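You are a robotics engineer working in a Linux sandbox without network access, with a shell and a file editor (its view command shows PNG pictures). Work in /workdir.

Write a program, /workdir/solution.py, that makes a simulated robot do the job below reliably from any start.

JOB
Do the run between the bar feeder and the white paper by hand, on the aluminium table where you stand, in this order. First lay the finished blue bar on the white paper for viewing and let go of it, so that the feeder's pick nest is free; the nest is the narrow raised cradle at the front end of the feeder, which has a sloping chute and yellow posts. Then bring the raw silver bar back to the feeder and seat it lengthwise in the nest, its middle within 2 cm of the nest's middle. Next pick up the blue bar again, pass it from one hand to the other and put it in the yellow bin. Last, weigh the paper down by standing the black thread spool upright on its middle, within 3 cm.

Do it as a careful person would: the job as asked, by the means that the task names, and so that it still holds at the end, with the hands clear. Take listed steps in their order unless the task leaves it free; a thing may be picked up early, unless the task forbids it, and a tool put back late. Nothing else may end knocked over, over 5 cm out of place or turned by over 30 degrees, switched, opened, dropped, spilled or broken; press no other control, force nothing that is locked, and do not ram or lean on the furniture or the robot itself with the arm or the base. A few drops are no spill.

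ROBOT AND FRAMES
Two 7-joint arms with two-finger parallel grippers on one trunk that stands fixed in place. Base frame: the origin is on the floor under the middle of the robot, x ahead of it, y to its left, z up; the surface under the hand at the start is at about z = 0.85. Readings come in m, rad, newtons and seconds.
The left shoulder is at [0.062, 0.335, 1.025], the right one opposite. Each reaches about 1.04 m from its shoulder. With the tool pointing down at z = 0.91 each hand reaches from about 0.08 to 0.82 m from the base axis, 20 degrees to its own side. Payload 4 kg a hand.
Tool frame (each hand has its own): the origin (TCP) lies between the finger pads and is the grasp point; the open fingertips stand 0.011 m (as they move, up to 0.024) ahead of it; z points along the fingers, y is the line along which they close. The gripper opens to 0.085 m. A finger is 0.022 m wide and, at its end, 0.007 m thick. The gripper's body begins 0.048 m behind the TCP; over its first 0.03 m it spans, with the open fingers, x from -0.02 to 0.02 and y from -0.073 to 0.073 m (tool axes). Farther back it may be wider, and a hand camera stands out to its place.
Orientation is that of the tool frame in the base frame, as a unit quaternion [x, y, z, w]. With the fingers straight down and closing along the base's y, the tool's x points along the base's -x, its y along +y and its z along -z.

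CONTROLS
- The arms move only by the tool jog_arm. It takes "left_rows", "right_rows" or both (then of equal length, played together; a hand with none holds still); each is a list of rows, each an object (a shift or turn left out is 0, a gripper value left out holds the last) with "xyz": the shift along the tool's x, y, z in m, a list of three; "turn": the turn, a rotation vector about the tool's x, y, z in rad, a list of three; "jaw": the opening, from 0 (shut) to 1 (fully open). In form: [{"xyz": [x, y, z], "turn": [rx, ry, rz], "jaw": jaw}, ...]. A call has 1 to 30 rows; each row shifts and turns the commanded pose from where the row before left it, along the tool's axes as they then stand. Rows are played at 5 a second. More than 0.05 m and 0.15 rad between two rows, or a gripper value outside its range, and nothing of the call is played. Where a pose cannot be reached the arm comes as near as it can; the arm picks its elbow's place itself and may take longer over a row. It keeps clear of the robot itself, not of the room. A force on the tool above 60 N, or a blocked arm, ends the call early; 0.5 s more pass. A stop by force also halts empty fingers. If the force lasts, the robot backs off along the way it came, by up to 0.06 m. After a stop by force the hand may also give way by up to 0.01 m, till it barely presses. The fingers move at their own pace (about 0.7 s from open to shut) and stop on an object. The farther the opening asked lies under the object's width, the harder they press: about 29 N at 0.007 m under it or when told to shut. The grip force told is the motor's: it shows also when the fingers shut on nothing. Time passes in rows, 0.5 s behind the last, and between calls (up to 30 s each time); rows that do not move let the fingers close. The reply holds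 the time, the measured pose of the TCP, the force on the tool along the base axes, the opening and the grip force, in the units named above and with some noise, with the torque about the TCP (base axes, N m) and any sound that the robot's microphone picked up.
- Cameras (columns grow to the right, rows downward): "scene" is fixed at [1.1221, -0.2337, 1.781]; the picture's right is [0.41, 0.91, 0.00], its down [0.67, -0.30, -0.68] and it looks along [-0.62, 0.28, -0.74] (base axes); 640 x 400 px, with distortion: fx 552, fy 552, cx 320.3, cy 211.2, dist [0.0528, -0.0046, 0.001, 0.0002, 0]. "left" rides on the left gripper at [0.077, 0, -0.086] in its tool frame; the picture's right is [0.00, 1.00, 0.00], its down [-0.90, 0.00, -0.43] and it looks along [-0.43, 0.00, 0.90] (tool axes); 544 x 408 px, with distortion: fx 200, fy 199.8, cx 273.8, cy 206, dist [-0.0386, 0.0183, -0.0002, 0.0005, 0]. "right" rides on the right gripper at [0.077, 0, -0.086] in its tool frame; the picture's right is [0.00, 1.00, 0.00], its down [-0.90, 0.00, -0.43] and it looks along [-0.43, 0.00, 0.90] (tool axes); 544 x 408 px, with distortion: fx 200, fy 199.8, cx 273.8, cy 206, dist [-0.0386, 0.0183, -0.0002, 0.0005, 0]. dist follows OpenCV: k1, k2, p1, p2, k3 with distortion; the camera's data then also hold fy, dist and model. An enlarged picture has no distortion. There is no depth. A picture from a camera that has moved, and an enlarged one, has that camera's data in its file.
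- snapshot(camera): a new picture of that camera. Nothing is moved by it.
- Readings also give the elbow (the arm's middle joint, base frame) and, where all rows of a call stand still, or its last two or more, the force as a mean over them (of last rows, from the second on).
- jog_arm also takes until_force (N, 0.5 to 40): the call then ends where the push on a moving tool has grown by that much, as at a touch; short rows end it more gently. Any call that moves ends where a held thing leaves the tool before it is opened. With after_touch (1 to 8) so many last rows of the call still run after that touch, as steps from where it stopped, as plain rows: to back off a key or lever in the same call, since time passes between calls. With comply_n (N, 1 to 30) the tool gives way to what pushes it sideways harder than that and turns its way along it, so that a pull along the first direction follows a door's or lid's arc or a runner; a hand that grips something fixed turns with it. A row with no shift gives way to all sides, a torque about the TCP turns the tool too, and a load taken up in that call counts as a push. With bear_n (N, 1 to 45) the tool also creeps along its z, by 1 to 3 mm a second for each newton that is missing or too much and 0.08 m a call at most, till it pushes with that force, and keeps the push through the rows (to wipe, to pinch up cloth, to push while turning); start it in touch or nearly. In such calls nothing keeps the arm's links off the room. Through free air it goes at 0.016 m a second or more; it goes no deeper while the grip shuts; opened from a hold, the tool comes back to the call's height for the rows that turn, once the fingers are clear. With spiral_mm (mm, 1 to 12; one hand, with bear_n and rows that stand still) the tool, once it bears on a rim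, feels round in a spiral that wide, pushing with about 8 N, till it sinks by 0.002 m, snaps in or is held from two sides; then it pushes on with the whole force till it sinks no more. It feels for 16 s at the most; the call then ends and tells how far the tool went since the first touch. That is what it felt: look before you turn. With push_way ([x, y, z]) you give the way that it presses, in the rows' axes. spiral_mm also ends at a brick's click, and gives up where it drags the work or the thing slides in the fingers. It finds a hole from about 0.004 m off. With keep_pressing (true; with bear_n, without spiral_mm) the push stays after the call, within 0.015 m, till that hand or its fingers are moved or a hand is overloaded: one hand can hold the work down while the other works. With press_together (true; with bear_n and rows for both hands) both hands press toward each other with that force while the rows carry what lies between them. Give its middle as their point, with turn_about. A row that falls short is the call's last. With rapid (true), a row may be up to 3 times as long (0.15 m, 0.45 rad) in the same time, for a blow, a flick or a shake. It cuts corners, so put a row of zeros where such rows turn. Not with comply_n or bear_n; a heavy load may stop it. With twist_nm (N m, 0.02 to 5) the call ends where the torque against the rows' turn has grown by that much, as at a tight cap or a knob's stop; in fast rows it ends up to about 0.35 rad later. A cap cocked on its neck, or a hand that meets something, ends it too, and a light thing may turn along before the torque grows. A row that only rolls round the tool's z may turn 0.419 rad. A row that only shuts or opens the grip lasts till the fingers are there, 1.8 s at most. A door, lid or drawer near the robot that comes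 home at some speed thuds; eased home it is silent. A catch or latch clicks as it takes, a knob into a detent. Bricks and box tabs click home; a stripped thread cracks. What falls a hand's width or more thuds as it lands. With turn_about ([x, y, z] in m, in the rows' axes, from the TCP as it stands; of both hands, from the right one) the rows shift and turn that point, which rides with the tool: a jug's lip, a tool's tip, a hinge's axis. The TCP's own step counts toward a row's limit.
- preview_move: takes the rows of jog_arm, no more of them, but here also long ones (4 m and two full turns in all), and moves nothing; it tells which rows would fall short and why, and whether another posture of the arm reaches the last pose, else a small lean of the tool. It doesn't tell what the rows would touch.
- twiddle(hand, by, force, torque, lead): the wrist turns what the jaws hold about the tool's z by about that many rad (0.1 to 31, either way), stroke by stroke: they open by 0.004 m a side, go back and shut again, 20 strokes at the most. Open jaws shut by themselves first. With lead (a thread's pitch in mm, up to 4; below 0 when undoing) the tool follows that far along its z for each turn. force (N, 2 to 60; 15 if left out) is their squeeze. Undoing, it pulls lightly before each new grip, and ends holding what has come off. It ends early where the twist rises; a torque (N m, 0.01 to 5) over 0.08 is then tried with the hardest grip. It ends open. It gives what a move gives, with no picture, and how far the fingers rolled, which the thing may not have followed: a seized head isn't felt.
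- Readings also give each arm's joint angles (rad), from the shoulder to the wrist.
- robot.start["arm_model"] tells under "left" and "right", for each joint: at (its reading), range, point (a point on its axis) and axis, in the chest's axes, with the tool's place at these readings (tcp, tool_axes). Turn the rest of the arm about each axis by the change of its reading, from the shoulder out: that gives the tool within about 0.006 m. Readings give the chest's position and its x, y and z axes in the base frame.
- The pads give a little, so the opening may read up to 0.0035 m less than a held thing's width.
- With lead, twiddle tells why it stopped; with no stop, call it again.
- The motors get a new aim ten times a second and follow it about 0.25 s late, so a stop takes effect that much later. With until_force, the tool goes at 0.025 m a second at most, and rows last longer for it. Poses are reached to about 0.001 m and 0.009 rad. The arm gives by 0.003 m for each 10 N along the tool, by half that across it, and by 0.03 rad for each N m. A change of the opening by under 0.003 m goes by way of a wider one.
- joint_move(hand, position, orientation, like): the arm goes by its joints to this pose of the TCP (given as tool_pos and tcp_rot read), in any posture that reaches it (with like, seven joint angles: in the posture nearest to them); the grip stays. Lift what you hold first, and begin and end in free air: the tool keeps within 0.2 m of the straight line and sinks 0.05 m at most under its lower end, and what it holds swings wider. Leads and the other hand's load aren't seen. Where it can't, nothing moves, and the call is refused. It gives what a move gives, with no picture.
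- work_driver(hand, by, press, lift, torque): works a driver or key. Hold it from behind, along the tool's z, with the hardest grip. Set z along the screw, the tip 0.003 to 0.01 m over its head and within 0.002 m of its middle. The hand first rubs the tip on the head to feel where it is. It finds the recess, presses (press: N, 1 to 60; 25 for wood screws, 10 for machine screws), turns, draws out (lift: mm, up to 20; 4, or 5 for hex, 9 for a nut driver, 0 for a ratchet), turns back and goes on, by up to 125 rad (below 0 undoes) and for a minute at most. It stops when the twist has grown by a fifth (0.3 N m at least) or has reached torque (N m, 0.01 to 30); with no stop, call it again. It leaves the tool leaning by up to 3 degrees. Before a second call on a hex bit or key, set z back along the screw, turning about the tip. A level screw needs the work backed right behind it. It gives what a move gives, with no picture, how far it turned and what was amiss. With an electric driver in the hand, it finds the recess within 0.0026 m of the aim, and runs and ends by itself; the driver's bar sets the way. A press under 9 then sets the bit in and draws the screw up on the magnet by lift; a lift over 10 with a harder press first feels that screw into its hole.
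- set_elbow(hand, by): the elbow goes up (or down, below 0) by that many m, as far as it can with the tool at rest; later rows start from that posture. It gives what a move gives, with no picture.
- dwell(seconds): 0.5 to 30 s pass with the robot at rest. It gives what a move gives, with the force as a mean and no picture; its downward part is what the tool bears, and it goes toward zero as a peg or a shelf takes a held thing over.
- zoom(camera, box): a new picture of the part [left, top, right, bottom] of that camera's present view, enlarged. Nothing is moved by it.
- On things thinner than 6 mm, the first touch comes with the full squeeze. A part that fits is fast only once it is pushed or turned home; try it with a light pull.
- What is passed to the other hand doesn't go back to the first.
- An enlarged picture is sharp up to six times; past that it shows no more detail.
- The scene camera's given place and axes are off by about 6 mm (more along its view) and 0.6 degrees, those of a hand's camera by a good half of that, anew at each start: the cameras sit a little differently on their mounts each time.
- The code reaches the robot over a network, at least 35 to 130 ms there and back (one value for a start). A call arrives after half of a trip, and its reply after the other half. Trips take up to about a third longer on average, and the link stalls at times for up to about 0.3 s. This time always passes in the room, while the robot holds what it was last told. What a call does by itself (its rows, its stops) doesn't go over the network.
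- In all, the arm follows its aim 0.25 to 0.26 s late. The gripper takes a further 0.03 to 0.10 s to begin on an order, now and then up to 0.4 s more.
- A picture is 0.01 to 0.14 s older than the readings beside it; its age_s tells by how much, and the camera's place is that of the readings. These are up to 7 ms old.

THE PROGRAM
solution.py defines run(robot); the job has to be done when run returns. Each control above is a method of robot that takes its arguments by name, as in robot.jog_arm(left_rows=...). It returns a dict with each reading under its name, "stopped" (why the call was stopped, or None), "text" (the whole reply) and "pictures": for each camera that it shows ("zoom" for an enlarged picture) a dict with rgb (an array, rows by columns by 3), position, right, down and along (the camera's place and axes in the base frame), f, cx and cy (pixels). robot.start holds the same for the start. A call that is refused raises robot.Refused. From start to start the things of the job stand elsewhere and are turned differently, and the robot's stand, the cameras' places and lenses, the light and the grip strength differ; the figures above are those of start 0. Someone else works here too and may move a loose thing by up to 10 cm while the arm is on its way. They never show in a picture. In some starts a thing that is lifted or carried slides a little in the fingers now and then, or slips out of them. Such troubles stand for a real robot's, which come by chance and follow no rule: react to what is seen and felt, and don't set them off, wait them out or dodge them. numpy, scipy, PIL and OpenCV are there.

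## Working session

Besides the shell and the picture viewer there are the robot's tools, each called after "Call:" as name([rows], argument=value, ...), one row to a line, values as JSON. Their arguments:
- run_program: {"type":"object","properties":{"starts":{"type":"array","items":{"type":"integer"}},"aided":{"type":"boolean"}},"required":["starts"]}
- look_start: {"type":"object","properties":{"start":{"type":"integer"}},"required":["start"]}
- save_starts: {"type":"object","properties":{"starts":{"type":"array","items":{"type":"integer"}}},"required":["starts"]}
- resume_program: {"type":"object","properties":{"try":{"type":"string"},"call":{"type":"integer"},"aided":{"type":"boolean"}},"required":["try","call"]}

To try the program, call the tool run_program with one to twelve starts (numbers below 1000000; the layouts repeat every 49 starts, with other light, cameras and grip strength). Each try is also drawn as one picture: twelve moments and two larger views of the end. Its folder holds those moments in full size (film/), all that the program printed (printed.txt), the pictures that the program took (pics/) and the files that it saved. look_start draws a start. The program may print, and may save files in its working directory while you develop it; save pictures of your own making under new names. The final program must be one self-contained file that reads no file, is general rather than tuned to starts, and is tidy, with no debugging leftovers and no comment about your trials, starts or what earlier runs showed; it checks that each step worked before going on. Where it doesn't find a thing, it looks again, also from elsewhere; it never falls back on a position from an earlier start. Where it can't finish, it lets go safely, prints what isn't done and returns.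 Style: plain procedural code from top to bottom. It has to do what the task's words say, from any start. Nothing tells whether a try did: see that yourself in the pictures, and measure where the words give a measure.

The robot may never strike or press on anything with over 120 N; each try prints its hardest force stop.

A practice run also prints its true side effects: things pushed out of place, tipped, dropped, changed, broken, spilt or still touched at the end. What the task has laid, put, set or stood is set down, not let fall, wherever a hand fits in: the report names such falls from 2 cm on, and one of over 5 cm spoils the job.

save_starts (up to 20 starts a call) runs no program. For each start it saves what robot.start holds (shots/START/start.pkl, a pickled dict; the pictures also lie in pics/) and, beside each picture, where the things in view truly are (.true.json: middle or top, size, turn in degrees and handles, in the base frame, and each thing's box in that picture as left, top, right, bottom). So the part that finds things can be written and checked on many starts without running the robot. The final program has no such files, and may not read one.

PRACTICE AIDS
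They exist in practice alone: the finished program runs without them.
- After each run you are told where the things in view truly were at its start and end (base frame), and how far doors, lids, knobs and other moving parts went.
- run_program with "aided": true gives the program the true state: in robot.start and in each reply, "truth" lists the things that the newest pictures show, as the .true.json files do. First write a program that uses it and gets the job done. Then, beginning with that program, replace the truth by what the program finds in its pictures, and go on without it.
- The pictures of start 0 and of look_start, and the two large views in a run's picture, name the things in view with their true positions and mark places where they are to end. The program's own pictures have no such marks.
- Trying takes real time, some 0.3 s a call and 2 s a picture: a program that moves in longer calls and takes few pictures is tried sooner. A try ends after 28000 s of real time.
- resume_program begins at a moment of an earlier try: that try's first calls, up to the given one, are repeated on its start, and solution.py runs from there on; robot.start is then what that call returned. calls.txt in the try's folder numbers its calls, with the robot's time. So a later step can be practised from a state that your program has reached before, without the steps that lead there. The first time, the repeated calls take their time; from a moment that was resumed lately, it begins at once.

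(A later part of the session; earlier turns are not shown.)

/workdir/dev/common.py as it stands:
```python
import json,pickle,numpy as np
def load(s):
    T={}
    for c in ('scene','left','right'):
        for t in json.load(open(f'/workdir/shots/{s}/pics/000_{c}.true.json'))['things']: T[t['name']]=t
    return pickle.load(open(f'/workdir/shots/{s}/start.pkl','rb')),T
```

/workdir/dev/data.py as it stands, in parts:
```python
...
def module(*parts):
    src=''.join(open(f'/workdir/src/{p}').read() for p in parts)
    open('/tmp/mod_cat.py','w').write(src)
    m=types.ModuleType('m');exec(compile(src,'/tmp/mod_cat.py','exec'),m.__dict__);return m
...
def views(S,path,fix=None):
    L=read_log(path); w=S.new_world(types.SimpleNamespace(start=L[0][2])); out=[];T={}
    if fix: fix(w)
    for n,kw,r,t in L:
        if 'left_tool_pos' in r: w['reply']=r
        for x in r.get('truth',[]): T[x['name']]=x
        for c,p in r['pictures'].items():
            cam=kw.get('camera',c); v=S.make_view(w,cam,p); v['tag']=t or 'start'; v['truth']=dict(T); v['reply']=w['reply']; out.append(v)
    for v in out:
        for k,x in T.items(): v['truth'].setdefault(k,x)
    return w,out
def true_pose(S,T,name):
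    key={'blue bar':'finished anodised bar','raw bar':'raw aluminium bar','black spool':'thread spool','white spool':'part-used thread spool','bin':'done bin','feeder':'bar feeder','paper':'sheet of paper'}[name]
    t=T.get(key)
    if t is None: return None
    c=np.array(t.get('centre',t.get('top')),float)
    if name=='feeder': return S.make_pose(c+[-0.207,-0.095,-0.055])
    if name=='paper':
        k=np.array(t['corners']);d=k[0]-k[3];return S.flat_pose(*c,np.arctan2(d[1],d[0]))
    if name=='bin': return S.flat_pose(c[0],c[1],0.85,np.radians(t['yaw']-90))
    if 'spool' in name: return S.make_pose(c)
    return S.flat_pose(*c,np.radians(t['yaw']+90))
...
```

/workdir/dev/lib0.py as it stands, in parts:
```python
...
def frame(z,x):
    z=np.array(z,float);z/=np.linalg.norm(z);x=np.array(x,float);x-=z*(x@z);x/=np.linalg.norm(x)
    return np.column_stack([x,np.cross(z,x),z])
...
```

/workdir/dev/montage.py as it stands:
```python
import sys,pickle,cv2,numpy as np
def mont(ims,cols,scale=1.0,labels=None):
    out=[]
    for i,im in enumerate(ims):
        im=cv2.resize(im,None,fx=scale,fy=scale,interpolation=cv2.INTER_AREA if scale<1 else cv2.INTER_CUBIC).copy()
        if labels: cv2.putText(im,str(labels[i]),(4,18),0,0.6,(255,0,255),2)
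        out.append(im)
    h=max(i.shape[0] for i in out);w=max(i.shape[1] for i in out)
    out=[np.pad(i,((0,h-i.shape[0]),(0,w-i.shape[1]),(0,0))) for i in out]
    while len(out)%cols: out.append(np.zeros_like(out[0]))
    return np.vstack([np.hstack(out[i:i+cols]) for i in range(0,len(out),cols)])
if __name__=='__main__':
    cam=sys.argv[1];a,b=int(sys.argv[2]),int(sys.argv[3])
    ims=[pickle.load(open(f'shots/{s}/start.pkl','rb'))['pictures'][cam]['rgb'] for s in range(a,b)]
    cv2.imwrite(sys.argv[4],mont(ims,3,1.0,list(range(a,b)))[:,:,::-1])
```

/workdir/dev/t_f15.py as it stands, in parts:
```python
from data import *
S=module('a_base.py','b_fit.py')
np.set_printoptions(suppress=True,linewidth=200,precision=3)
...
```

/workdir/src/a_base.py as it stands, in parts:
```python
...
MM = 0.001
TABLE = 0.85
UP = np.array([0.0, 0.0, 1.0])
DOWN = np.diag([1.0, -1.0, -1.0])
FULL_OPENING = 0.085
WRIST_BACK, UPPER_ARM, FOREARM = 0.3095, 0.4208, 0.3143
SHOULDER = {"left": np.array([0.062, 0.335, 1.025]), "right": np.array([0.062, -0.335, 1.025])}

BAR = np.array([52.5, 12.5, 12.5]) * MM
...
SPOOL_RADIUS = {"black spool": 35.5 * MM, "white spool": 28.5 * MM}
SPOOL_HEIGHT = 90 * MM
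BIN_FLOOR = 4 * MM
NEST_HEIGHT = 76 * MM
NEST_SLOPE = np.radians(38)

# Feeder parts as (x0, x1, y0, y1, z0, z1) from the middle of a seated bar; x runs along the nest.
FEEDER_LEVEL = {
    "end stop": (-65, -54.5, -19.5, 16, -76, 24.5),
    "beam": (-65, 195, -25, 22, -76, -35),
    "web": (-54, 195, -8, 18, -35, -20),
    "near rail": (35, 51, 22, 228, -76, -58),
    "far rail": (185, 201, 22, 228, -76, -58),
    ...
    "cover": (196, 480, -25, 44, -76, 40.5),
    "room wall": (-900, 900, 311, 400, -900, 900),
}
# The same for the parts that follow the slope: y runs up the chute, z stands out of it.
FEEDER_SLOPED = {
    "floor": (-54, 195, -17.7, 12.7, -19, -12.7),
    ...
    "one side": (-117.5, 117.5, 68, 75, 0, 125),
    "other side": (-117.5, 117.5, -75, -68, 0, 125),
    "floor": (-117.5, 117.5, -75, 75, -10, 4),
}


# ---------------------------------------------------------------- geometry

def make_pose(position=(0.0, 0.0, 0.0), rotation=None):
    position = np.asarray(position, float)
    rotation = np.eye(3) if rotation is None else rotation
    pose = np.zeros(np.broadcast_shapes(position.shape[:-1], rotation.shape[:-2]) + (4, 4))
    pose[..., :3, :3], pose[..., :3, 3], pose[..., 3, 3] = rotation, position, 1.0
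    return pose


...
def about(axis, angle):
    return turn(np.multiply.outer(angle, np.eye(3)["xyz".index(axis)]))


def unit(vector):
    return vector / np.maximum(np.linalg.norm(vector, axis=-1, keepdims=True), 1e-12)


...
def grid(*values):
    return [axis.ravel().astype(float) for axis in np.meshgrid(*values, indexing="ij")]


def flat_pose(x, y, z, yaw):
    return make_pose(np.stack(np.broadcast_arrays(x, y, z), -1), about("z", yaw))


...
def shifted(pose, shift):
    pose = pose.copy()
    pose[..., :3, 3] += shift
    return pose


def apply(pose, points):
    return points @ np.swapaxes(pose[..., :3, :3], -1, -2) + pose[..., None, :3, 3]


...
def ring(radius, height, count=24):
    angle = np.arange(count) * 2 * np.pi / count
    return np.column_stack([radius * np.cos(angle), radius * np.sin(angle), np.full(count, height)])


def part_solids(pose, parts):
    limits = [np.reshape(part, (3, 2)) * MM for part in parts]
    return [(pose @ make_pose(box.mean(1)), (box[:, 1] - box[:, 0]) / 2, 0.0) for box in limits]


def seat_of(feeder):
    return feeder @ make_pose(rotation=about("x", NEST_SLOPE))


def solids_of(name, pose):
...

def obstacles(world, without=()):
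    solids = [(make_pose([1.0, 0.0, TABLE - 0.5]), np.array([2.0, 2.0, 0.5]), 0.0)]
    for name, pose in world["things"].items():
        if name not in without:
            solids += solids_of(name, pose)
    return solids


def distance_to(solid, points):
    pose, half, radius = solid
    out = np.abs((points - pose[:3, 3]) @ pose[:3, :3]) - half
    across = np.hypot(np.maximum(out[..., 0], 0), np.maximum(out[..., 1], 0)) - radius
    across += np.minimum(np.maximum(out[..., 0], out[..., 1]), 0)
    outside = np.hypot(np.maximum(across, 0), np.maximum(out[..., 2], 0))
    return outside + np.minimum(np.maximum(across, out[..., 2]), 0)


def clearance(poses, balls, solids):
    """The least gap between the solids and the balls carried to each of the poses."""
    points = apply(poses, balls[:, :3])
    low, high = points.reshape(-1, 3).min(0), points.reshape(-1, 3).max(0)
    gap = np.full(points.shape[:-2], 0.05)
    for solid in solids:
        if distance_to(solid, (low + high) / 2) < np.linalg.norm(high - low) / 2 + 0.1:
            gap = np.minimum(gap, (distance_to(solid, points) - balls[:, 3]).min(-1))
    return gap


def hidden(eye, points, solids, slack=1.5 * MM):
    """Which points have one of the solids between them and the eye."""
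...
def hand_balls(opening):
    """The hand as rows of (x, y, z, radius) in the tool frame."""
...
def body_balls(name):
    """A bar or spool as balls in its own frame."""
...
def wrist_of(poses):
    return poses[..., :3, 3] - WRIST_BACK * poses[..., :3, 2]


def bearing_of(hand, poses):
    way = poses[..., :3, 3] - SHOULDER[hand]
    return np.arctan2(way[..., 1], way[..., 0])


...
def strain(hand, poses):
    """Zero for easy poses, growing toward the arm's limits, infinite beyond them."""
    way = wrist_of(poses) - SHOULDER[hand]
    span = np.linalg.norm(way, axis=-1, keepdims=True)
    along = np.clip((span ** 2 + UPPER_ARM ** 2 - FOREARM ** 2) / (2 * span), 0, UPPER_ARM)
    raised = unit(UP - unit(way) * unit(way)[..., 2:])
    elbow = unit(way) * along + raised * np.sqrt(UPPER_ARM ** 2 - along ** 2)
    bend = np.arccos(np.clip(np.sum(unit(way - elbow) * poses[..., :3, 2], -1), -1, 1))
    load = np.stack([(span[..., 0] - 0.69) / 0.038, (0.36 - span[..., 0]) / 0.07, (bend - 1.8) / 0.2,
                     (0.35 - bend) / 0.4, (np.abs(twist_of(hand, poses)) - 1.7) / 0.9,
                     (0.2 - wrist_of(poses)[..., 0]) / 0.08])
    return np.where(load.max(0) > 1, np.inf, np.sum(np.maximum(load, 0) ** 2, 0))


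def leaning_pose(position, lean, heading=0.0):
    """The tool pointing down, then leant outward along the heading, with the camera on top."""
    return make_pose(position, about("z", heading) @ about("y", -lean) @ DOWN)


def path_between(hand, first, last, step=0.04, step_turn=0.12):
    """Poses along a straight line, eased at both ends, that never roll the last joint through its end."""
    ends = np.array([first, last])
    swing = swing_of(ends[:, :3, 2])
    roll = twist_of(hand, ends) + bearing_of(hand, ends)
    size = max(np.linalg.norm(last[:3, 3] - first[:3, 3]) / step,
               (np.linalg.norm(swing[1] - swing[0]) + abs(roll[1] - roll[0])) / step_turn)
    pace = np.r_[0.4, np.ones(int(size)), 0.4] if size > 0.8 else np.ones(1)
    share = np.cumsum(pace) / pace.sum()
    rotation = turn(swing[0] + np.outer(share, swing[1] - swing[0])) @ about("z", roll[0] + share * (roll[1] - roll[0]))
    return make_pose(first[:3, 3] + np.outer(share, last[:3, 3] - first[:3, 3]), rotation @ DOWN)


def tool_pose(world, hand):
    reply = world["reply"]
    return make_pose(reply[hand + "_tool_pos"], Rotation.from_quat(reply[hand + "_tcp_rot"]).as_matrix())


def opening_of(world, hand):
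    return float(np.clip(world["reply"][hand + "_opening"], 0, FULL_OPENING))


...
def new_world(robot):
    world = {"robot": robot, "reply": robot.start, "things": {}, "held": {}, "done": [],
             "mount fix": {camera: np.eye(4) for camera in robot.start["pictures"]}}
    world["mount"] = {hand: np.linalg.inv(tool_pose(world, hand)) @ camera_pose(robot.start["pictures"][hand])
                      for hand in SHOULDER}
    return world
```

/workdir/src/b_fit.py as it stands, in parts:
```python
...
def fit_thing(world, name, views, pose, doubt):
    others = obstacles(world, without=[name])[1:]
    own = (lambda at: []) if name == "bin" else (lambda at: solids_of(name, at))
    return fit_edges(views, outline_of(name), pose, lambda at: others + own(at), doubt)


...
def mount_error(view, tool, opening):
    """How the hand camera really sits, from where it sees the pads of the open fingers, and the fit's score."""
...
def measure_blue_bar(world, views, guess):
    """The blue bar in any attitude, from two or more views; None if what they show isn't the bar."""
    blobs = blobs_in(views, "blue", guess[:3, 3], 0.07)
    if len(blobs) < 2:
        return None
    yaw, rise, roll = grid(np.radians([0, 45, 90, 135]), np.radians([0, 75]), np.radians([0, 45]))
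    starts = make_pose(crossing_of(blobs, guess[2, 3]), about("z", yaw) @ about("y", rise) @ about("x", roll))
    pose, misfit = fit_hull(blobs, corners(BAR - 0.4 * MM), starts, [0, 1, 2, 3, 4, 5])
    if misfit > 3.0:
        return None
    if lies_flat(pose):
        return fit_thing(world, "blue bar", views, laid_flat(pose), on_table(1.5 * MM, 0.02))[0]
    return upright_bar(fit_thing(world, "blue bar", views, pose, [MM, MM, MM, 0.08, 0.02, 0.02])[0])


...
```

View /workdir/dev/v.png

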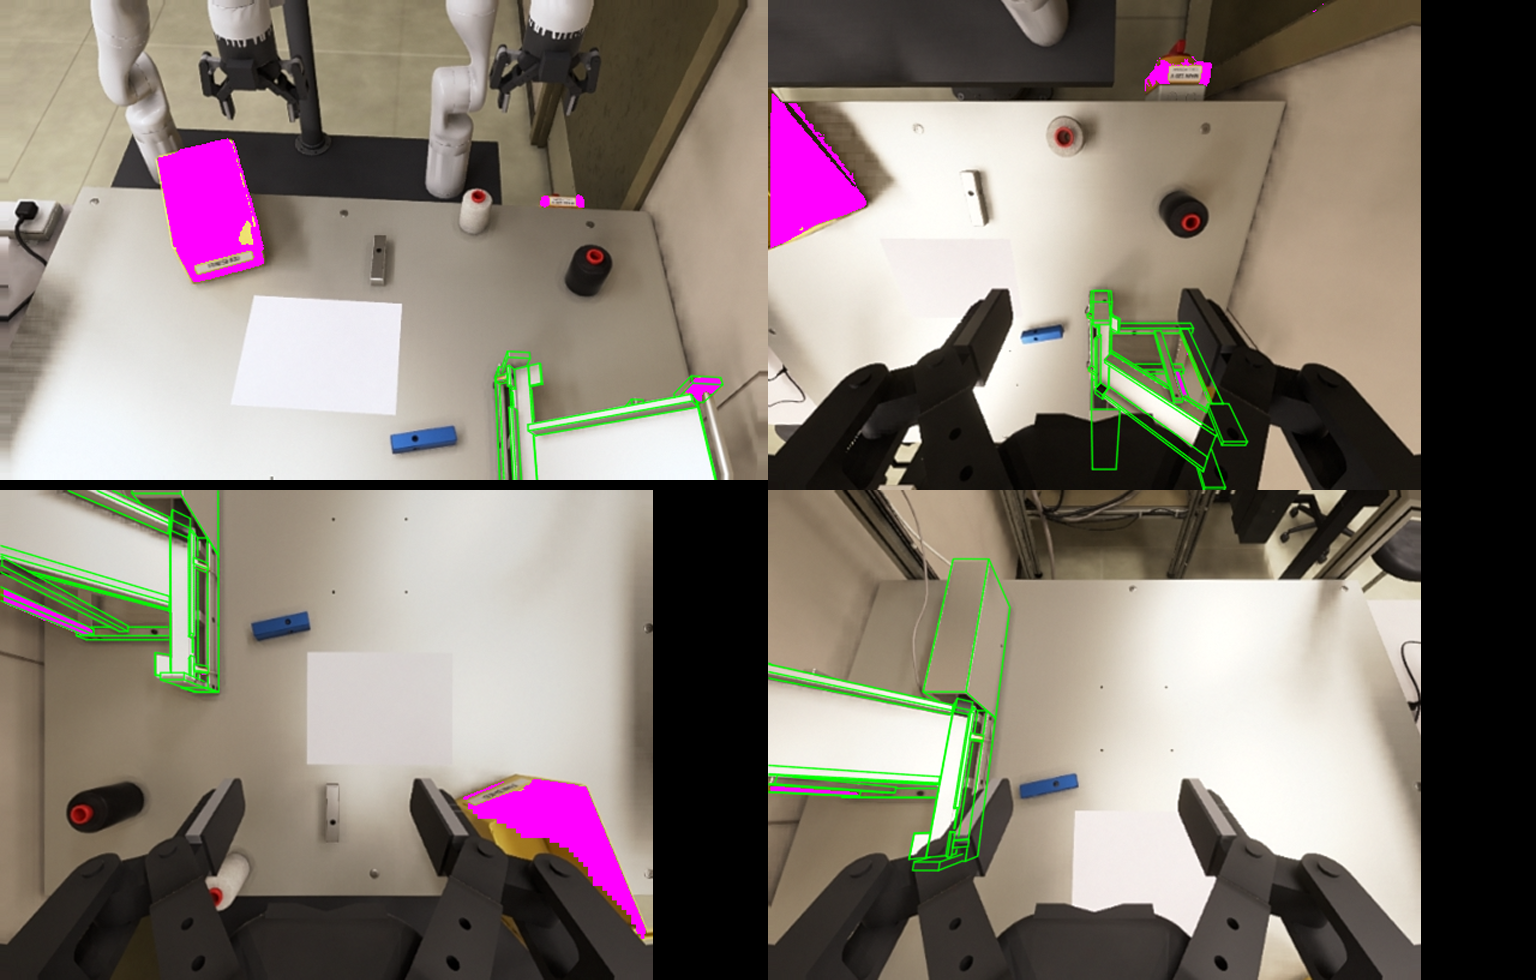

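```bash
cd /workdir; python3 - <<'E'
p='src/a_base.py';s=open(p).read()
s=s.replace('''    "room wall": (-900, 900, 311, 400, -900, 900),
}''','''    "room wall": (-900, 900, 311, 400, -900, 900),
    "side desk": (-300, 900, -1500, -940, -900, 250),
}
TABLE_TOP = (-450, 500, -890, 311, -76, 400)''')
s=s.replace('''    "other side": (-117.5, 117.5, -75, -68, 0, 125),
    "floor": (-117.5, 117.5, -75, 75, -10, 4),
}''','''    "other side": (-117.5, 117.5, -75, -68, 0, 125),
}
# A hand as an obstacle to the other, in its tool frame.
HAND_PARTS = {
    "fingers": (-11.5, 11.5, -42, 42, -25, 24),
    "links": (-20, 20, -73, 73, -100, -18),
    "body": (-46, 46, -46, 46, -350, -55),
    "camera": (-56, 101, -48, 48, -165, -72),
}''')
s=s.replace('''def obstacles(world, without=()):
    solids = [(make_pose([1.0, 0.0, TABLE - 0.5]), np.array([2.0, 2.0, 0.5]), 0.0)]
    for name, pose in world["things"].items():
        if name not in without:
            solids += solids_of(name, pose)
    return solids
''','''TABLE_SOLID = (make_pose([1.0, 0.0, TABLE - 0.5]), np.array([2.0, 2.0, 0.5]), 0.0)


def obstacles(world, without=None):
    """The solids of all that stands on the table."""
    return [solid for name, pose in world["things"].items() if name != without for solid in solids_of(name, pose)]
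''')
s=s.replace('''def distance_to(solid, points):
    pose, half, radius = solid
    out = np.abs((points - pose[:3, 3]) @ pose[:3, :3]) - half
    across = np.hypot(np.maximum(out[..., 0], 0), np.maximum(out[..., 1], 0)) - radius
    across += np.minimum(np.maximum(out[..., 0], out[..., 1]), 0)
    outside = np.hypot(np.maximum(across, 0), np.maximum(out[..., 2], 0))
    return outside + np.minimum(np.maximum(across, out[..., 2]), 0)


def clearance(poses, balls, solids):
    """The least gap between the solids and the balls carried to each of the poses."""
    points = apply(poses, balls[:, :3])
    low, high = points.reshape(-1, 3).min(0), points.reshape(-1, 3).max(0)
    gap = np.full(points.shape[:-2], 0.05)
    for solid in solids:
        if distance_to(solid, (low + high) / 2) < np.linalg.norm(high - low) / 2 + 0.1:
            gap = np.minimum(gap, (distance_to(solid, points) - balls[:, 3]).min(-1))
    return gap
''','''def distance_to(solid, points):
    """From each of a list of points to the solid; zero or less inside it."""
    pose, half, radius = solid
    local = pose[:3, :3].T.astype(np.float32) @ (points - pose[:3, 3].astype(np.float32)).T
    x, y, z = np.maximum(np.abs(local) - half[:, None].astype(np.float32), 0)
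    return np.sqrt(np.maximum(np.sqrt(x * x + y * y) - radius, 0) ** 2 + z * z)


def clearance(poses, balls, solids):
    """The least gap, up to 40 mm, between the solids and the balls carried to each of a list of poses."""
    gap = np.full(len(poses), 40 * MM)
    for first in range(0, len(poses), 300):
        points = apply(poses[first:first + 300], balls[:, :3]).reshape(-1, 3).astype(np.float32)
        middle, spread = points.mean(0, keepdims=True), np.linalg.norm(points - points.mean(0), axis=1).max()
        for solid in solids:
            if distance_to(solid, middle)[0] < spread + 0.09:
                near = (distance_to(solid, points).reshape(-1, len(balls)) - balls[:, 3]).min(1)
                gap[first:first + 300] = np.minimum(gap[first:first + 300], near)
    return gap
''')
s=s.replace('''                     (0.2 - wrist_of(poses)[..., 0]) / 0.08])''','''                     (0.2 - wrist_of(poses)[..., 0]) / 0.1, (0.25 - np.hypot(way[..., 0], way[..., 1])) / 0.08,
                     (poses[..., 2, 2] + 0.5) / 0.5])''')
open(p,'w').write(s)
p='src/b_fit.py';s=open(p).read()
s=s.replace('obstacles(world, without=[name])[1:]','obstacles(world, without=name)')
open(p,'w').write(s)
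E
cat > src/c_plan.py <<'E'


# ---------------------------------------------------------------- planning

def tightness(gap):
    """The cost of coming this near to something."""
    return np.where(gap < 0.7 * MM, np.inf, 3 * np.maximum(1 - gap / (10 * MM), 0) ** 2)


def hand_cost(poses, opening, solids):
    """The same for the hand at these poses; its fingertips may come close to the table."""
    balls = hand_balls(opening)
    return tightness(np.minimum(clearance(poses, balls, solids), 5 * clearance(poses, balls, [TABLE_SOLID]) - 7 * MM))


def cheapest(costs, further):
    """The indices of the possible options, best first. The further cost is worked out only where it can matter."""
    order = np.argsort(costs)[:np.isfinite(costs).sum()]
    totals = np.full(len(costs), np.inf)
    for first in range(0, min(len(order), 90000), 600):
        some = order[first:first + 600]
        if costs[some[0]] > totals.min() + 0.1:
            break
        totals[some] = costs[some] + further(some)
    return np.argsort(totals)[:np.isfinite(totals).sum()]


def grips_of(name):
    """Ways to hold the thing from above, as tool poses in its frame, and their costs."""
    if name in SPOOL_RADIUS:
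        pitch, height, back = grid(np.radians(np.arange(-60, 61, 7.5)), np.arange(0, 25, 6) * MM, [0, 5 * MM, 10 * MM])
        along, costs = 0 * pitch, (back / 0.012) ** 2 + ((height - 0.01) / 0.025) ** 2
    else:
        pitch, along, lift = grid(np.radians(np.arange(-60, 31, 7.5)), np.arange(-40, 41, 8) * MM,
                                  np.arange(0, 10, 3) * MM)
        height = lift + (6.5 * np.cos(pitch) + 7.5 * np.abs(np.sin(pitch)) - 5.25) * MM
        back, costs = np.full(len(pitch), 14 * MM), (along / 0.04) ** 2 + (lift / 0.006) ** 2
    grips = make_pose(np.column_stack([along, 0 * along, height]), about("y", pitch) @ DOWN)
    return grips @ make_pose(np.outer(-back, UP)), costs + 0.5 * pitch ** 2 + np.maximum(pitch, 0)


def faces_of(name, pose, rolls=(0,)):
    """The poses in which the thing looks the same, or nearly so if rolled a little, and their costs."""
    if name in SPOOL_RADIUS:
        return pose @ make_pose(rotation=about("z", np.radians(np.arange(0, 360, 15)))), np.zeros(24)
    quarter, roll, flip = grid(range(4), np.radians(rolls), (0, np.pi))
    return pose @ make_pose(rotation=about("x", quarter * np.pi / 2 + roll) @ about("z", flip)), (roll / 0.16) ** 2


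def resting_goals(world, name, frame, spread, height):
    """Poses for the thing lying flat within this spread of the frame's middle, and their costs."""
    x, y, yaw = grid(*spread, np.radians(np.arange(0, 360, 10)))
    goals = frame @ flat_pose(x, y, height, yaw)
    costs = (x ** 2 + y ** 2) / 0.01 + tightness(clearance(goals, body_balls(name), obstacles(world, name)) - 2 * MM)
    return goals[np.isfinite(costs)], costs[np.isfinite(costs)]


def goals_for(world, name, place):
    things = world["things"]
    if place == "nest":
        along, flip = grid(np.array([3, 7, 11]) * MM, (0, np.pi))
        return seat_of(things["feeder"]) @ flat_pose(along, 1.6 * MM, 0.0, flip), (along / 0.012) ** 2
    if place == "bin":
        spread = np.arange(-45, 46, 15) * MM, np.arange(-36, 37, 6) * MM
        return resting_goals(world, name, things["bin"], spread, BIN_FLOOR + BAR[2])
    if name in SPOOL_RADIUS:
        return resting_goals(world, name, things["paper"], ([0], [0]), SPOOL_HEIGHT / 2)
    return resting_goals(world, name, things["paper"], ([-0.03, 0, 0.03], [-0.05, 0, 0.05]), BAR[2])


def rank_placings(world, hand, name, place, grips, grip_costs):
    """Pairs of a grip's index and a goal at which the hand can let go with that grip, best first."""
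    goals, goal_costs = goals_for(world, name, place)
    usable = np.flatnonzero(np.isfinite(grip_costs))
    costs = np.array([grip_costs[index] + goal_costs + strain(hand, goals @ grips[index]) for index in usable]).ravel()
    solids = obstacles(world, name)

    def further(some):
        return hand_cost(goals[some % len(goals)] @ grips[usable[some // len(goals)]], RELEASE[name], solids)

    return [(usable[index // len(goals)], goals[index % len(goals)]) for index in cheapest(costs, further)[:60]]


def way_out(world, hand, name, thing, grip, opening, length):
    """The straight shift from this grip into the open that best suits both the empty hand and the load, or None."""
    solids = obstacles(world, name)
    pose, options = thing @ grip, []
    for way in (thing[:3, 2], UP, -pose[:3, 2], unit(UP - pose[:3, 2])):
        steps = make_pose(np.outer(np.linspace(0, length, 15), way))
        load = clearance(steps @ thing, body_balls(name), solids + [TABLE_SOLID])
        cost = hand_cost(steps @ pose, opening, solids + solids_of(name, thing)) + strain(hand, steps @ pose) / 4
        cost += tightness(load - min(load[0], 0) + 2 * MM)
        options.append((cost.mean() + 0.02 * len(options), way * length))
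    cost, shift = min(options, key=lambda option: option[0])
    return shift if np.isfinite(cost) else None


def plan_pick(world, hand, name, place):
    """The tool's pose, the grip, the opening and the way out for a pick from which the place can be reached."""
    grips, grip_costs = grips_of(name)
    if place == "other hand":
        grip_costs = grip_costs + ((np.linalg.inv(grips)[:, 0, 3] - 0.035) / 0.012) ** 2
    faces, face_costs = faces_of(name, world["things"][name], rolls=(0, -8, 8, -16, 16))
    poses = faces[:, None] @ grips
    reach = face_costs[:, None] + grip_costs + strain(hand, poses)
    costs = np.full((len(OPENINGS[name]),) + reach.shape, np.inf)
    for index, opening in enumerate(OPENINGS[name]):
        usable = np.isfinite(reach)
        costs[index][usable] = reach[usable] + hand_cost(poses[usable], opening, obstacles(world))
    best = costs.min((0, 1))
    if place == "other hand":
        ranked = np.argsort(best)[:min(60, np.isfinite(best).sum())]
    else:
        ranked = [index for index, _ in rank_placings(world, hand, name, place, grips, best)]
    for index in dict.fromkeys(ranked):
        opening, face = np.unravel_index(np.argmin(costs[..., index]), costs.shape[:2])
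        opening = OPENINGS[name][opening]
        shift = way_out(world, hand, name, faces[face], grips[index], opening, LIFT[name])
        if shift is not None:
            return poses[face, index], grips[index], opening, shift
    raise Trouble(f"no safe grip on the {name}")


def plan_put(world, hand, place):
    """The held thing's goal and the way out from there."""
    name, grip = world["held"][hand]
    for _, goal in rank_placings(world, hand, name, place, grip[None], np.zeros(1)):
        shift = way_out(world, hand, name, goal, grip, RELEASE[name], 0.135 if place == "bin" else LIFT[name])
        if shift is not None:
            return goal, shift
    raise Trouble(f"no safe way to the {place} with this grip")


def plan_handover(world, giver, taker):
    """The giver's pose, and the taker's grip in the bar's frame, from which the bin can be reached."""
    name, held = world["held"][giver]
    grips, grip_costs = grips_of(name)
    faces, _ = faces_of(name, np.eye(4))
    takes = np.linalg.inv(held) @ faces[:, None] @ grips
    solids = part_solids(np.eye(4), HAND_PARTS.values()) + solids_of(name, np.linalg.inv(held))
    gaps = [clearance(takes.reshape(-1, 4, 4) @ make_pose([0, 0, -back]), hand_balls(OPENINGS[name][-1]), solids)
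            for back in (0, 0.025, 0.05)]
    costs = grip_costs + tightness(np.min(gaps, 0) - 3 * MM).reshape(takes.shape[:2])

    side = np.sign(SHOULDER[giver][1])
    x, y, z, lean, heading, twist = grid((0.45, 0.55, 0.65), (-0.05, 0.05, 0.15), (0.11, 0.16, 0.22),
                                         np.radians([25, 40, 55, 70]), np.radians([0, 30, 60, 90]),
                                         np.radians(np.arange(-90, 91, 30)))
    stands = leaning_pose(np.column_stack([x, side * y, TABLE + z]), lean, -side * heading)
    stands = stands @ make_pose(rotation=about("z", twist))
    room = obstacles(world) + [TABLE_SOLID]
    stand_costs = 4 * z + strain(giver, stands) + tightness(clearance(stands, load_balls(world, giver), room) / 4)
    for index in dict.fromkeys(index for index, _ in rank_placings(world, taker, name, "bin", grips, costs.min(0))):
        poses = (stands[:, None] @ takes[:, index]).reshape(-1, 4, 4)
        apart = side * (wrist_of(stands)[:, 1].repeat(len(faces)) - wrist_of(poses)[:, 1])
        totals = (stand_costs[:, None] + costs[:, index]).ravel() + np.where(apart > 0.25, 0, np.inf)
        totals += strain(taker, poses) + strain(taker, poses @ make_pose([0, 0, -0.07]))
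        for best in cheapest(totals, lambda some: tightness(clearance(poses[some], hand_balls(0.06), room) / 4))[:1]:
            return stands[best // len(faces)], faces[best % len(faces)], grips[index]
    raise Trouble("no pose for the handover")


def load_balls(world, hand):
    """The hand with what it holds."""
    balls = hand_balls(opening_of(world, hand))
    if hand in world["held"]:
        name, grip = world["held"][hand]
        body = body_balls(name)
        balls = np.vstack([balls, np.column_stack([apply(np.linalg.inv(grip), body[:, :3]), body[:, 3]])])
    return balls


def surroundings(world, hand):
    """All that this hand must keep clear of: the table, what stands on it, the other hand and its load."""
    other = OTHER[hand]
    solids = [TABLE_SOLID] + obstacles(world) + part_solids(tool_pose(world, other), HAND_PARTS.values())
    if other in world["held"]:
        name, grip = world["held"][other]
        solids += solids_of(name, tool_pose(world, other) @ np.linalg.inv(grip))
    return solids


def plan_route(world, hand, goal):
    """The corners of a short way to the pose that keeps clear of the surroundings."""
    start, balls, solids = tool_pose(world, hand), load_balls(world, hand), surroundings(world, hand)
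    routes = [[goal]]
    for level, back in itertools.product(TABLE + np.array([0.08, 0.12, 0.17, 0.23, 0.3]), (0.0, 0.8)):
        first, last = (shifted(pose, max(level - pose[2, 3], 0) * (UP - back * pose[:3, 2] * [1, 1, 0]))
                       for pose in (start, goal))
        middle = leaning_pose([0.58, 0.6 * SHOULDER[hand][1], level], 0.3)
        routes += [[first, goal], [last, goal], [first, last, goal], [first, middle, last, goal]]
    least = min(3 * MM, clearance(start[None], balls, solids)[0] - MM)
    options = []
    for route in routes:
        path = path_through(hand, [start] + route, 0.015, 0.06)
        gap = clearance(path, balls, solids)
        cost = 0.01 * len(path) + 0.1 * np.sum(np.maximum(1 - gap / 0.035, 0) ** 2)
        options.append(np.inf if gap.min() < least else cost + 0.03 * np.minimum(strain(hand, path), 10).sum())
    if not np.isfinite(min(options)):
        raise Trouble("no clear way for the arm")
    return routes[np.argmin(options)]


def plan_look(world, hand, point, way, distance):
    """A safe pose from which the hand's camera sees the point clear of the fingers, about along this way."""
    sights = unit(unit(np.array(way, float)) + np.vstack([np.zeros(3), ring(0.22, 0.0, 6), ring(0.45, 0.0, 6)]))
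    solids = surroundings(world, hand)
    blocked = np.array([hidden(point - distance * sight, point[None], solids, slack=0.04)[0] for sight in sights])
    sight, farther, lean, heading, twist = grid(range(len(sights)), (1.0, 1.2, 1.45), np.radians(np.arange(0, 61, 10)),
                                                np.radians(np.arange(-90, 91, 30)), np.radians([-50, -25, 0, 25, 50]))
    sight = sight.astype(int)
    poses = leaning_pose(np.zeros(3), lean, bearing_of(hand, make_pose(point)) + heading)
    poses = poses @ make_pose(rotation=about("z", twist))
    cameras = poses @ world["mount"][hand]
    poses[:, :3, 3] = point - (distance * farther)[:, None] * sights[sight] - cameras[:, :3, 3]
    aim = cameras[:, :3, :3] @ unit(np.array([0, -0.5 if hand in world["held"] else -0.3, 1]))
    off_aim = np.linalg.norm(aim - sights[sight], axis=1)
    costs = np.where(off_aim < 0.35, 8 * off_aim ** 2, np.inf) + strain(hand, poses) + 2 * (farther - 1)
    costs += 12 * np.sum((sights[sight] - sights[0]) ** 2, 1) + 5 * blocked[sight]
    costs += 0.15 * np.linalg.norm(poses[:, :3, :3] - tool_pose(world, hand)[:3, :3], axis=(1, 2))
    balls = load_balls(world, hand)
    for best in cheapest(costs, lambda some: tightness(clearance(poses[some], balls, solids) / 2 - 10 * MM))[:1]:
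        return poses[best]
    raise Trouble("no place to look from")
E
python3 - <<'E'
p='/workdir/src/a_base.py';s=open(p).read()
s=s.replace('''NEST_SLOPE = np.radians(38)
''','''NEST_SLOPE = np.radians(38)

# For each thing to be carried: its width, the openings to take and to leave it with, and how far to lift it.
WIDTH = {"blue bar": 0.025, "raw bar": 0.025, "black spool": 0.071}
OPENINGS = {"blue bar": (0.033, 0.041, 0.054), "raw bar": (0.033, 0.041, 0.054), "black spool": (FULL_OPENING,)}
RELEASE = {"blue bar": 0.04, "raw bar": 0.04, "black spool": FULL_OPENING}
LIFT = {"blue bar": 0.05, "raw bar": 0.05, "black spool": 0.07}
''')
s=s.replace('''SHOULDER = {''','''OTHER = {"left": "right", "right": "left"}
SHOULDER = {''')
s=s.replace('''

# ---------------------------------------------------------------- geometry
''','''

class Trouble(Exception):
    """Something didn't go as planned; the step may be tried again."""


# ---------------------------------------------------------------- geometry
''')
s=s.replace('''def path_between(hand, first, last, step=0.04, step_turn=0.12):''','''def path_between(hand, first, last, step, step_turn):''')
s=s.replace('''def tool_pose(world, hand):''','''def path_through(hand, poses, step=0.04, step_turn=0.12):
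    legs = [(first, last) for first, last in zip(poses, poses[1:]) if not np.allclose(first, last)] or [poses[-2:]]
    return np.concatenate([path_between(hand, first, last, step, step_turn) for first, last in legs])


def tool_pose(world, hand):''')
open(p,'w').write(s)
E
cat > dev/t_plan.py <<'E'
from data import *
import common,time,sys,pickle
S=module('a_base.py','b_fit.py','c_plan.py')
np.set_printoptions(suppress=True,linewidth=200,precision=3)
from scipy.spatial.transform import Rotation
def setpose(w,h,P):
    w['reply']=dict(w['reply']);w['reply'][h+'_tool_pos']=P[:3,3];w['reply'][h+'_tcp_rot']=Rotation.from_matrix(P[:3,:3]).as_quat()
BLUE=pickle.load(open('/workdir/dev/blue.pkl','rb'))
def gtxt(g):
    p=np.degrees(np.arctan2(-g[0,2],-g[2,2]));c=g@np.array([0,0,.014,1]);return 'p%.0f a%.0f h%.0f'%(p,c[0]*1e3,c[2]*1e3)
def info(w,h,P,op,wo=None):
    return 'gap%.0f st%.1f'%(1e3*S.clearance(P[None],S.hand_balls(op),S.obstacles(w,wo))[0],S.strain(h,P[None])[0])
def go(w,h,P):
    r=S.plan_route(w,h,P);path=S.path_through(h,[S.tool_pose(w,h)]+r,.015,.06)
    g=S.clearance(path,S.load_balls(w,h),S.surroundings(w,h)).min();st=S.strain(h,path)
    setpose(w,h,P)
    return ('' if g>.012 else ' ROUTEGAP%.0f'%(g*1e3))+('' if np.isfinite(st[3:]).all() else ' ROUTESTRAIN%d'%(~np.isfinite(st)).sum())
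def pick(w,h,n,pl):
    P,g,op,sh=S.plan_pick(w,h,n,pl)
    roll=np.degrees(np.arcsin(np.abs((P[:3,1]@w['things'][n][:3,1:3])).min())) if 'bar' in n else 0
    o='%s op%.0f r%.0f %s'%(gtxt(g),op*1e3,roll,info(w,h,P,op,n));w['reply'][h+'_opening']=op
    o+=go(w,h,S.shifted(P,sh));del w['things'][n];w['held'][h]=(n,g);w['reply'][h+'_opening']=S.WIDTH[n];return o
def put(w,h,pl):
    n,g=w['held'][h];G,sh=S.plan_put(w,h,pl);o='> '+info(w,h,G@g,S.RELEASE[n]);o+=go(w,h,S.shifted(G@g,sh))
    w['things'][n]=G;del w['held'][h];w['reply'][h+'_opening']=S.RELEASE[n];return o
def look(w,h,n,way,d):
    return go(w,h,S.plan_look(w,h,w['things'][n][:3,3],way,d))
for s in eval(sys.argv[1]):
    st,T=common.load(s);w=S.new_world(types.SimpleNamespace(start=st))
    for n in ('feeder','blue bar','raw bar','bin','paper','black spool','white spool'):
        P=true_pose(S,T,n)
        if P is not None: w['things'][n]=P
    if s in BLUE: w['things']['blue bar']=BLUE[s]
    miss=[n for n in ('feeder','blue bar','raw bar','bin','paper','black spool') if n not in w['things']]
    if miss: print(s,'missing',miss);continue
    setpose(w,'right',S.leaning_pose([.42,-.33,1.2],.35));setpose(w,'left',S.leaning_pose([.6,.2,1.2],.5))
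    t=time.time();o=[]
    def step(f):
        try: o.append(f())
        except S.Trouble as e: o.append('TROUBLE '+str(e));w['held'].clear()
    step(lambda:look(w,'left','blue bar',[0,.5,-1],.27)+'B '+pick(w,'left','blue bar','paper')+put(w,'left','paper'))
    step(lambda:look(w,'left','raw bar',[.3,0,-1],.24)+'R '+pick(w,'left','raw bar','nest')+put(w,'left','nest'))
    def ho():
        a='H '+pick(w,'left','blue bar','other hand');P,f,g=S.plan_handover(w,'left','right');a+=go(w,'left',P)
        R=P@np.linalg.inv(w['held']['left'][1])@f@g;w['reply']['right_opening']=.054
        a+=' z%.2f '%(P[2,3]-.85)+gtxt(g)+go(w,'right',R@S.make_pose([0,0,-.07]));setpose(w,'right',R);w['held']={'right':('blue bar',g)};w['reply']['right_opening']=.025
        setpose(w,'left',P@S.make_pose([0,0,-.07]));a+=go(w,'left',S.leaning_pose([.45,.3,1.15],.3))
        return a+look(w,'right','bin',[0,0,-1],.42)+put(w,'right','bin')+go(w,'right',S.leaning_pose([.42,-.33,1.2],.35))
    step(ho)
    step(lambda:look(w,'left','black spool',[0,.15,-1],.29)+'S '+pick(w,'left','black spool','paper')+look(w,'left','paper',[0,0,-1],.38)+put(w,'left','paper'))
    print(s,' | '.join(o),'t%.0f'%(time.time()-t),flush=True)
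E
cat > dev/mk_blue.py <<'E'
from data import *
import common
S=module('a_base.py','b_fit.py')
B={}
for s in (4,10,13,15,16,18,19,24,2,3,12,17):
    w,V=views(S,f'/workdir/runs/006_start{s}')
    v=[v for v in V if v['tag']=='feeder'][0];w['reply']=v['reply'];e,sc=S.mount_error(v,S.tool_pose(w,'left'),S.opening_of(w,'left'))
    for v in V:
        if v['camera']=='left': v['pose']=v['pose']@e
    T=true_pose(S,V[0]['truth'],'blue bar');w['things']['feeder']=true_pose(S,V[0]['truth'],'feeder')
    P=S.measure_blue_bar(w,[v for v in V if v['tag']=='blue'],T);P[:3,3]=T[:3,3];B[s]=P
for s in range(40):
    st,T=common.load(s);t=T.get('finished anodised bar')
    if t and s not in B:
        F=true_pose(S,T,'feeder')
        print(s,t['tilt'],t['yaw'],t['size'],t['centre'][2], None if F is None else np.round(np.array(t['centre'])-F[:3,3],3))
        if t['tilt'] in (38,52) and F is not None: B[s]=S.make_pose(t['centre'],S.seat_of(F)[:3,:3])
pickle.dump(B,open('/workdir/dev/blue.pkl','wb'))
E
cd dev; python3 mk_blue.py; python3 t_plan.py '(3,4,16)'
```

```text
0 0 70.0 [0.025, 0.105, 0.025] 0.862 [-0.066 -0.13  -0.064]
1 180 115.0 [0.025, 0.105, 0.025] 0.862 [-0.051 -0.154 -0.064]
5 0 107.0 [0.025, 0.105, 0.025] 0.862 [-0.022 -0.154 -0.064]
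6 3 -153.0 [0.025, 0.105, 0.025] 0.936 [0.026 0.017 0.01 ]
7 90 -90.0 [0.025, 0.105, 0.025] 0.863 [-0.014 -0.15  -0.063]
8 90 95.0 [0.025, 0.105, 0.025] 0.862 [-0.015 -0.058 -0.064]
9 0 144.0 [0.025, 0.105, 0.025] 0.862 [-0.049 -0.085 -0.064]
11 180 -172.0 [0.025, 0.105, 0.025] 0.862 [ 0.044 -0.147 -0.064]
14 0 10.0 [0.025, 0.105, 0.025] 0.862 [-0.038 -0.101 -0.064]
20 90 -51.0 [0.025, 0.105, 0.025] 0.862 [ 0.026 -0.109 -0.064]
21 0 -64.0 [0.025, 0.105, 0.025] 0.862 [ 0.03  -0.071 -0.064]
22 3 -135.0 [0.025, 0.105, 0.025] 0.935 [0.022 0.013 0.009]
23 0 57.0 [0.025, 0.105, 0.025] 0.862 [ 0.05  -0.077 -0.064]
25 90 -59.0 [0.025, 0.105, 0.025] 0.862 [ 0.016 -0.101 -0.064]
26 0 79.0 [0.025, 0.105, 0.025] 0.862 [ 0.054 -0.056 -0.064]
27 0 -16.0 [0.025, 0.105, 0.025] 0.862 [ 0.021 -0.102 -0.064]
28 180 -104.0 [0.025, 0.105, 0.025] 0.862 [ 0.078 -0.084 -0.064]
29 38 -90.0 [0.025, 0.105, 0.025] 0.926 [0. 0. 0.]
30 38 -90.0 [0.025, 0.105, 0.025] 0.926 [0. 0. 0.]
31 0 -64.0 [0.025, 0.105, 0.025] 0.862 [-0.115 -0.078 -0.064]
32 3 -162.0 [0.025, 0.105, 0.025] 0.935 [0.033 0.014 0.009]
33 180 130.0 [0.025, 0.105, 0.025] 0.862 [ 0.046 -0.095 -0.064]
34 38 -90.0 [0.025, 0.105, 0.025] 0.926 [0. 0. 0.]
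35 0 -92.0 [0.025, 0.105, 0.025] 0.862 [ 0.013 -0.054 -0.064]
36 90 -92.0 [0.025, 0.105, 0.025] 0.862 [-0.012 -0.063 -0.064]
37 90 -52.0 [0.025, 0.105, 0.025] 0.862 [-0.001 -0.119 -0.064]
38 38 -90.0 [0.025, 0.105, 0.025] 0.926 [ 0. -0.  0.]
39 0 116.0 [0.025, 0.105, 0.025] 0.862 [ 0.024 -0.095 -0.064]Traceback (most recent call last):
  File "/workdir/dev/t_plan.py", line 41, in <module>
    step(lambda:look(w,'left','blue bar',[0,.5,-1],.27)+'B '+pick(w,'left','blue bar','paper')+put(w,'left','paper'))
    ~~~~^^^^^^^^^^^^^^^^^^^^^^^^^^^^^^^^^^^^^^^^^^^^^^^^^^^^^^^^^^^^^^^^^^^^^^^^^^^^^^^^^^^^^^^^^^^^^^^^^^^^^^^^^^^^^
  File "/workdir/dev/t_plan.py", line 39, in step
    try: o.append(f())
                  ~^^
  File "/workdir/dev/t_plan.py", line 41, in <lambda>
    step(lambda:look(w,'left','blue bar',[0,.5,-1],.27)+'B '+pick(w,'left','blue bar','paper')+put(w,'left','paper'))
                                                             ~~~~^^^^^^^^^^^^^^^^^^^^^^^^^^^^^
  File "/workdir/dev/t_plan.py", line 19, in pick
    P,g,op,sh=S.plan_pick(w,h,n,pl)
              ~~~~~~~~~~~^^^^^^^^^^
  File "/tmp/mod_cat.py", line 843, in plan_pick
    reach = face_costs[:, None] + grip_costs + strain(hand, poses)
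                                               ~~~~~~^^^^^^^^^^^^^
  File "/tmp/mod_cat.py", line 269, in strain
    (0.35 - bend) / 0.4, (np.abs(twist_of(hand, poses)) - 1.7) / 0.9,
                                 ~~~~~~~~^^^^^^^^^^^^^
  File "/tmp/mod_cat.py", line 256, in twist_of
    level = np.swapaxes(turn(swing_of(poses[..., :3, 2])), -1, -2) @ poses[..., :3, :3]
                        ~~~~^^^^^^^^^^^^^^^^^^^^^^^^^^^^^
  File "/tmp/mod_cat.py", line 97, in turn
    return Rotation.from_rotvec(vector).as_matrix()
           ~~~~~~~~~~~~~~~~~~~~^^^^^^^^
  File "scipy/spatial/transform/_rotation.pyx", line 1280, in scipy.spatial.transform._rotation.Rotation.from_rotvec
ValueError: Expected `rot_vec` to have shape (3,) or (N, 3), got (40, 572, 3)
```

```bash
cd /workdir; python3 - <<'E'
p='/workdir/src/a_base.py';s=open(p).read()
s=s.replace('''    return Rotation.from_rotvec(vector).as_matrix()
''','''    return Rotation.from_rotvec(np.reshape(vector, (-1, 3))).as_matrix().reshape(np.shape(vector) + (3,))
''')
open(p,'w').write(s)
E
cd dev; python3 t_plan.py '(3,4,16)'
```

```text
3 B p-38 a-40 h4 op41 r0 gap8 st0.0> gap40 st0.0 ROUTEGAP11 | R p-45 a-8 h11 op41 r16 gap6 st0.0> gap8 st0.0 | TROUBLE no safe way to the bin with this grip | S p-45 a10 h8 op85 r0 gap40 st0.0> gap40 st0.0 t25
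4 B p-22 a24 h4 op54 r8 gap11 st0.0> gap40 st0.0 | R p-15 a-8 h6 op54 r0 gap40 st0.0> gap7 st0.0 ROUTEGAP11 | H p-15 a-32 h3 op54 r0 gap40 st0.0 z0.11 p-15 a0 h3> gap8 st0.0 | S p-15 a4 h-2 op85 r0 gap15 st0.0> gap40 st0.0 t23
16 B p30 a24 h4 op54 r0 gap10 st0.0> gap40 st0.1 | R p-15 a-8 h6 op54 r0 gap30 st0.0> gap7 st0.0 | H p-30 a-40 h4 op54 r0 gap40 st0.0 z0.11 p-15 a0 h3> gap8 st0.0 | S p-15 a4 h-2 op85 r0 gap40 st0.0> gap40 st0.0 t22
```

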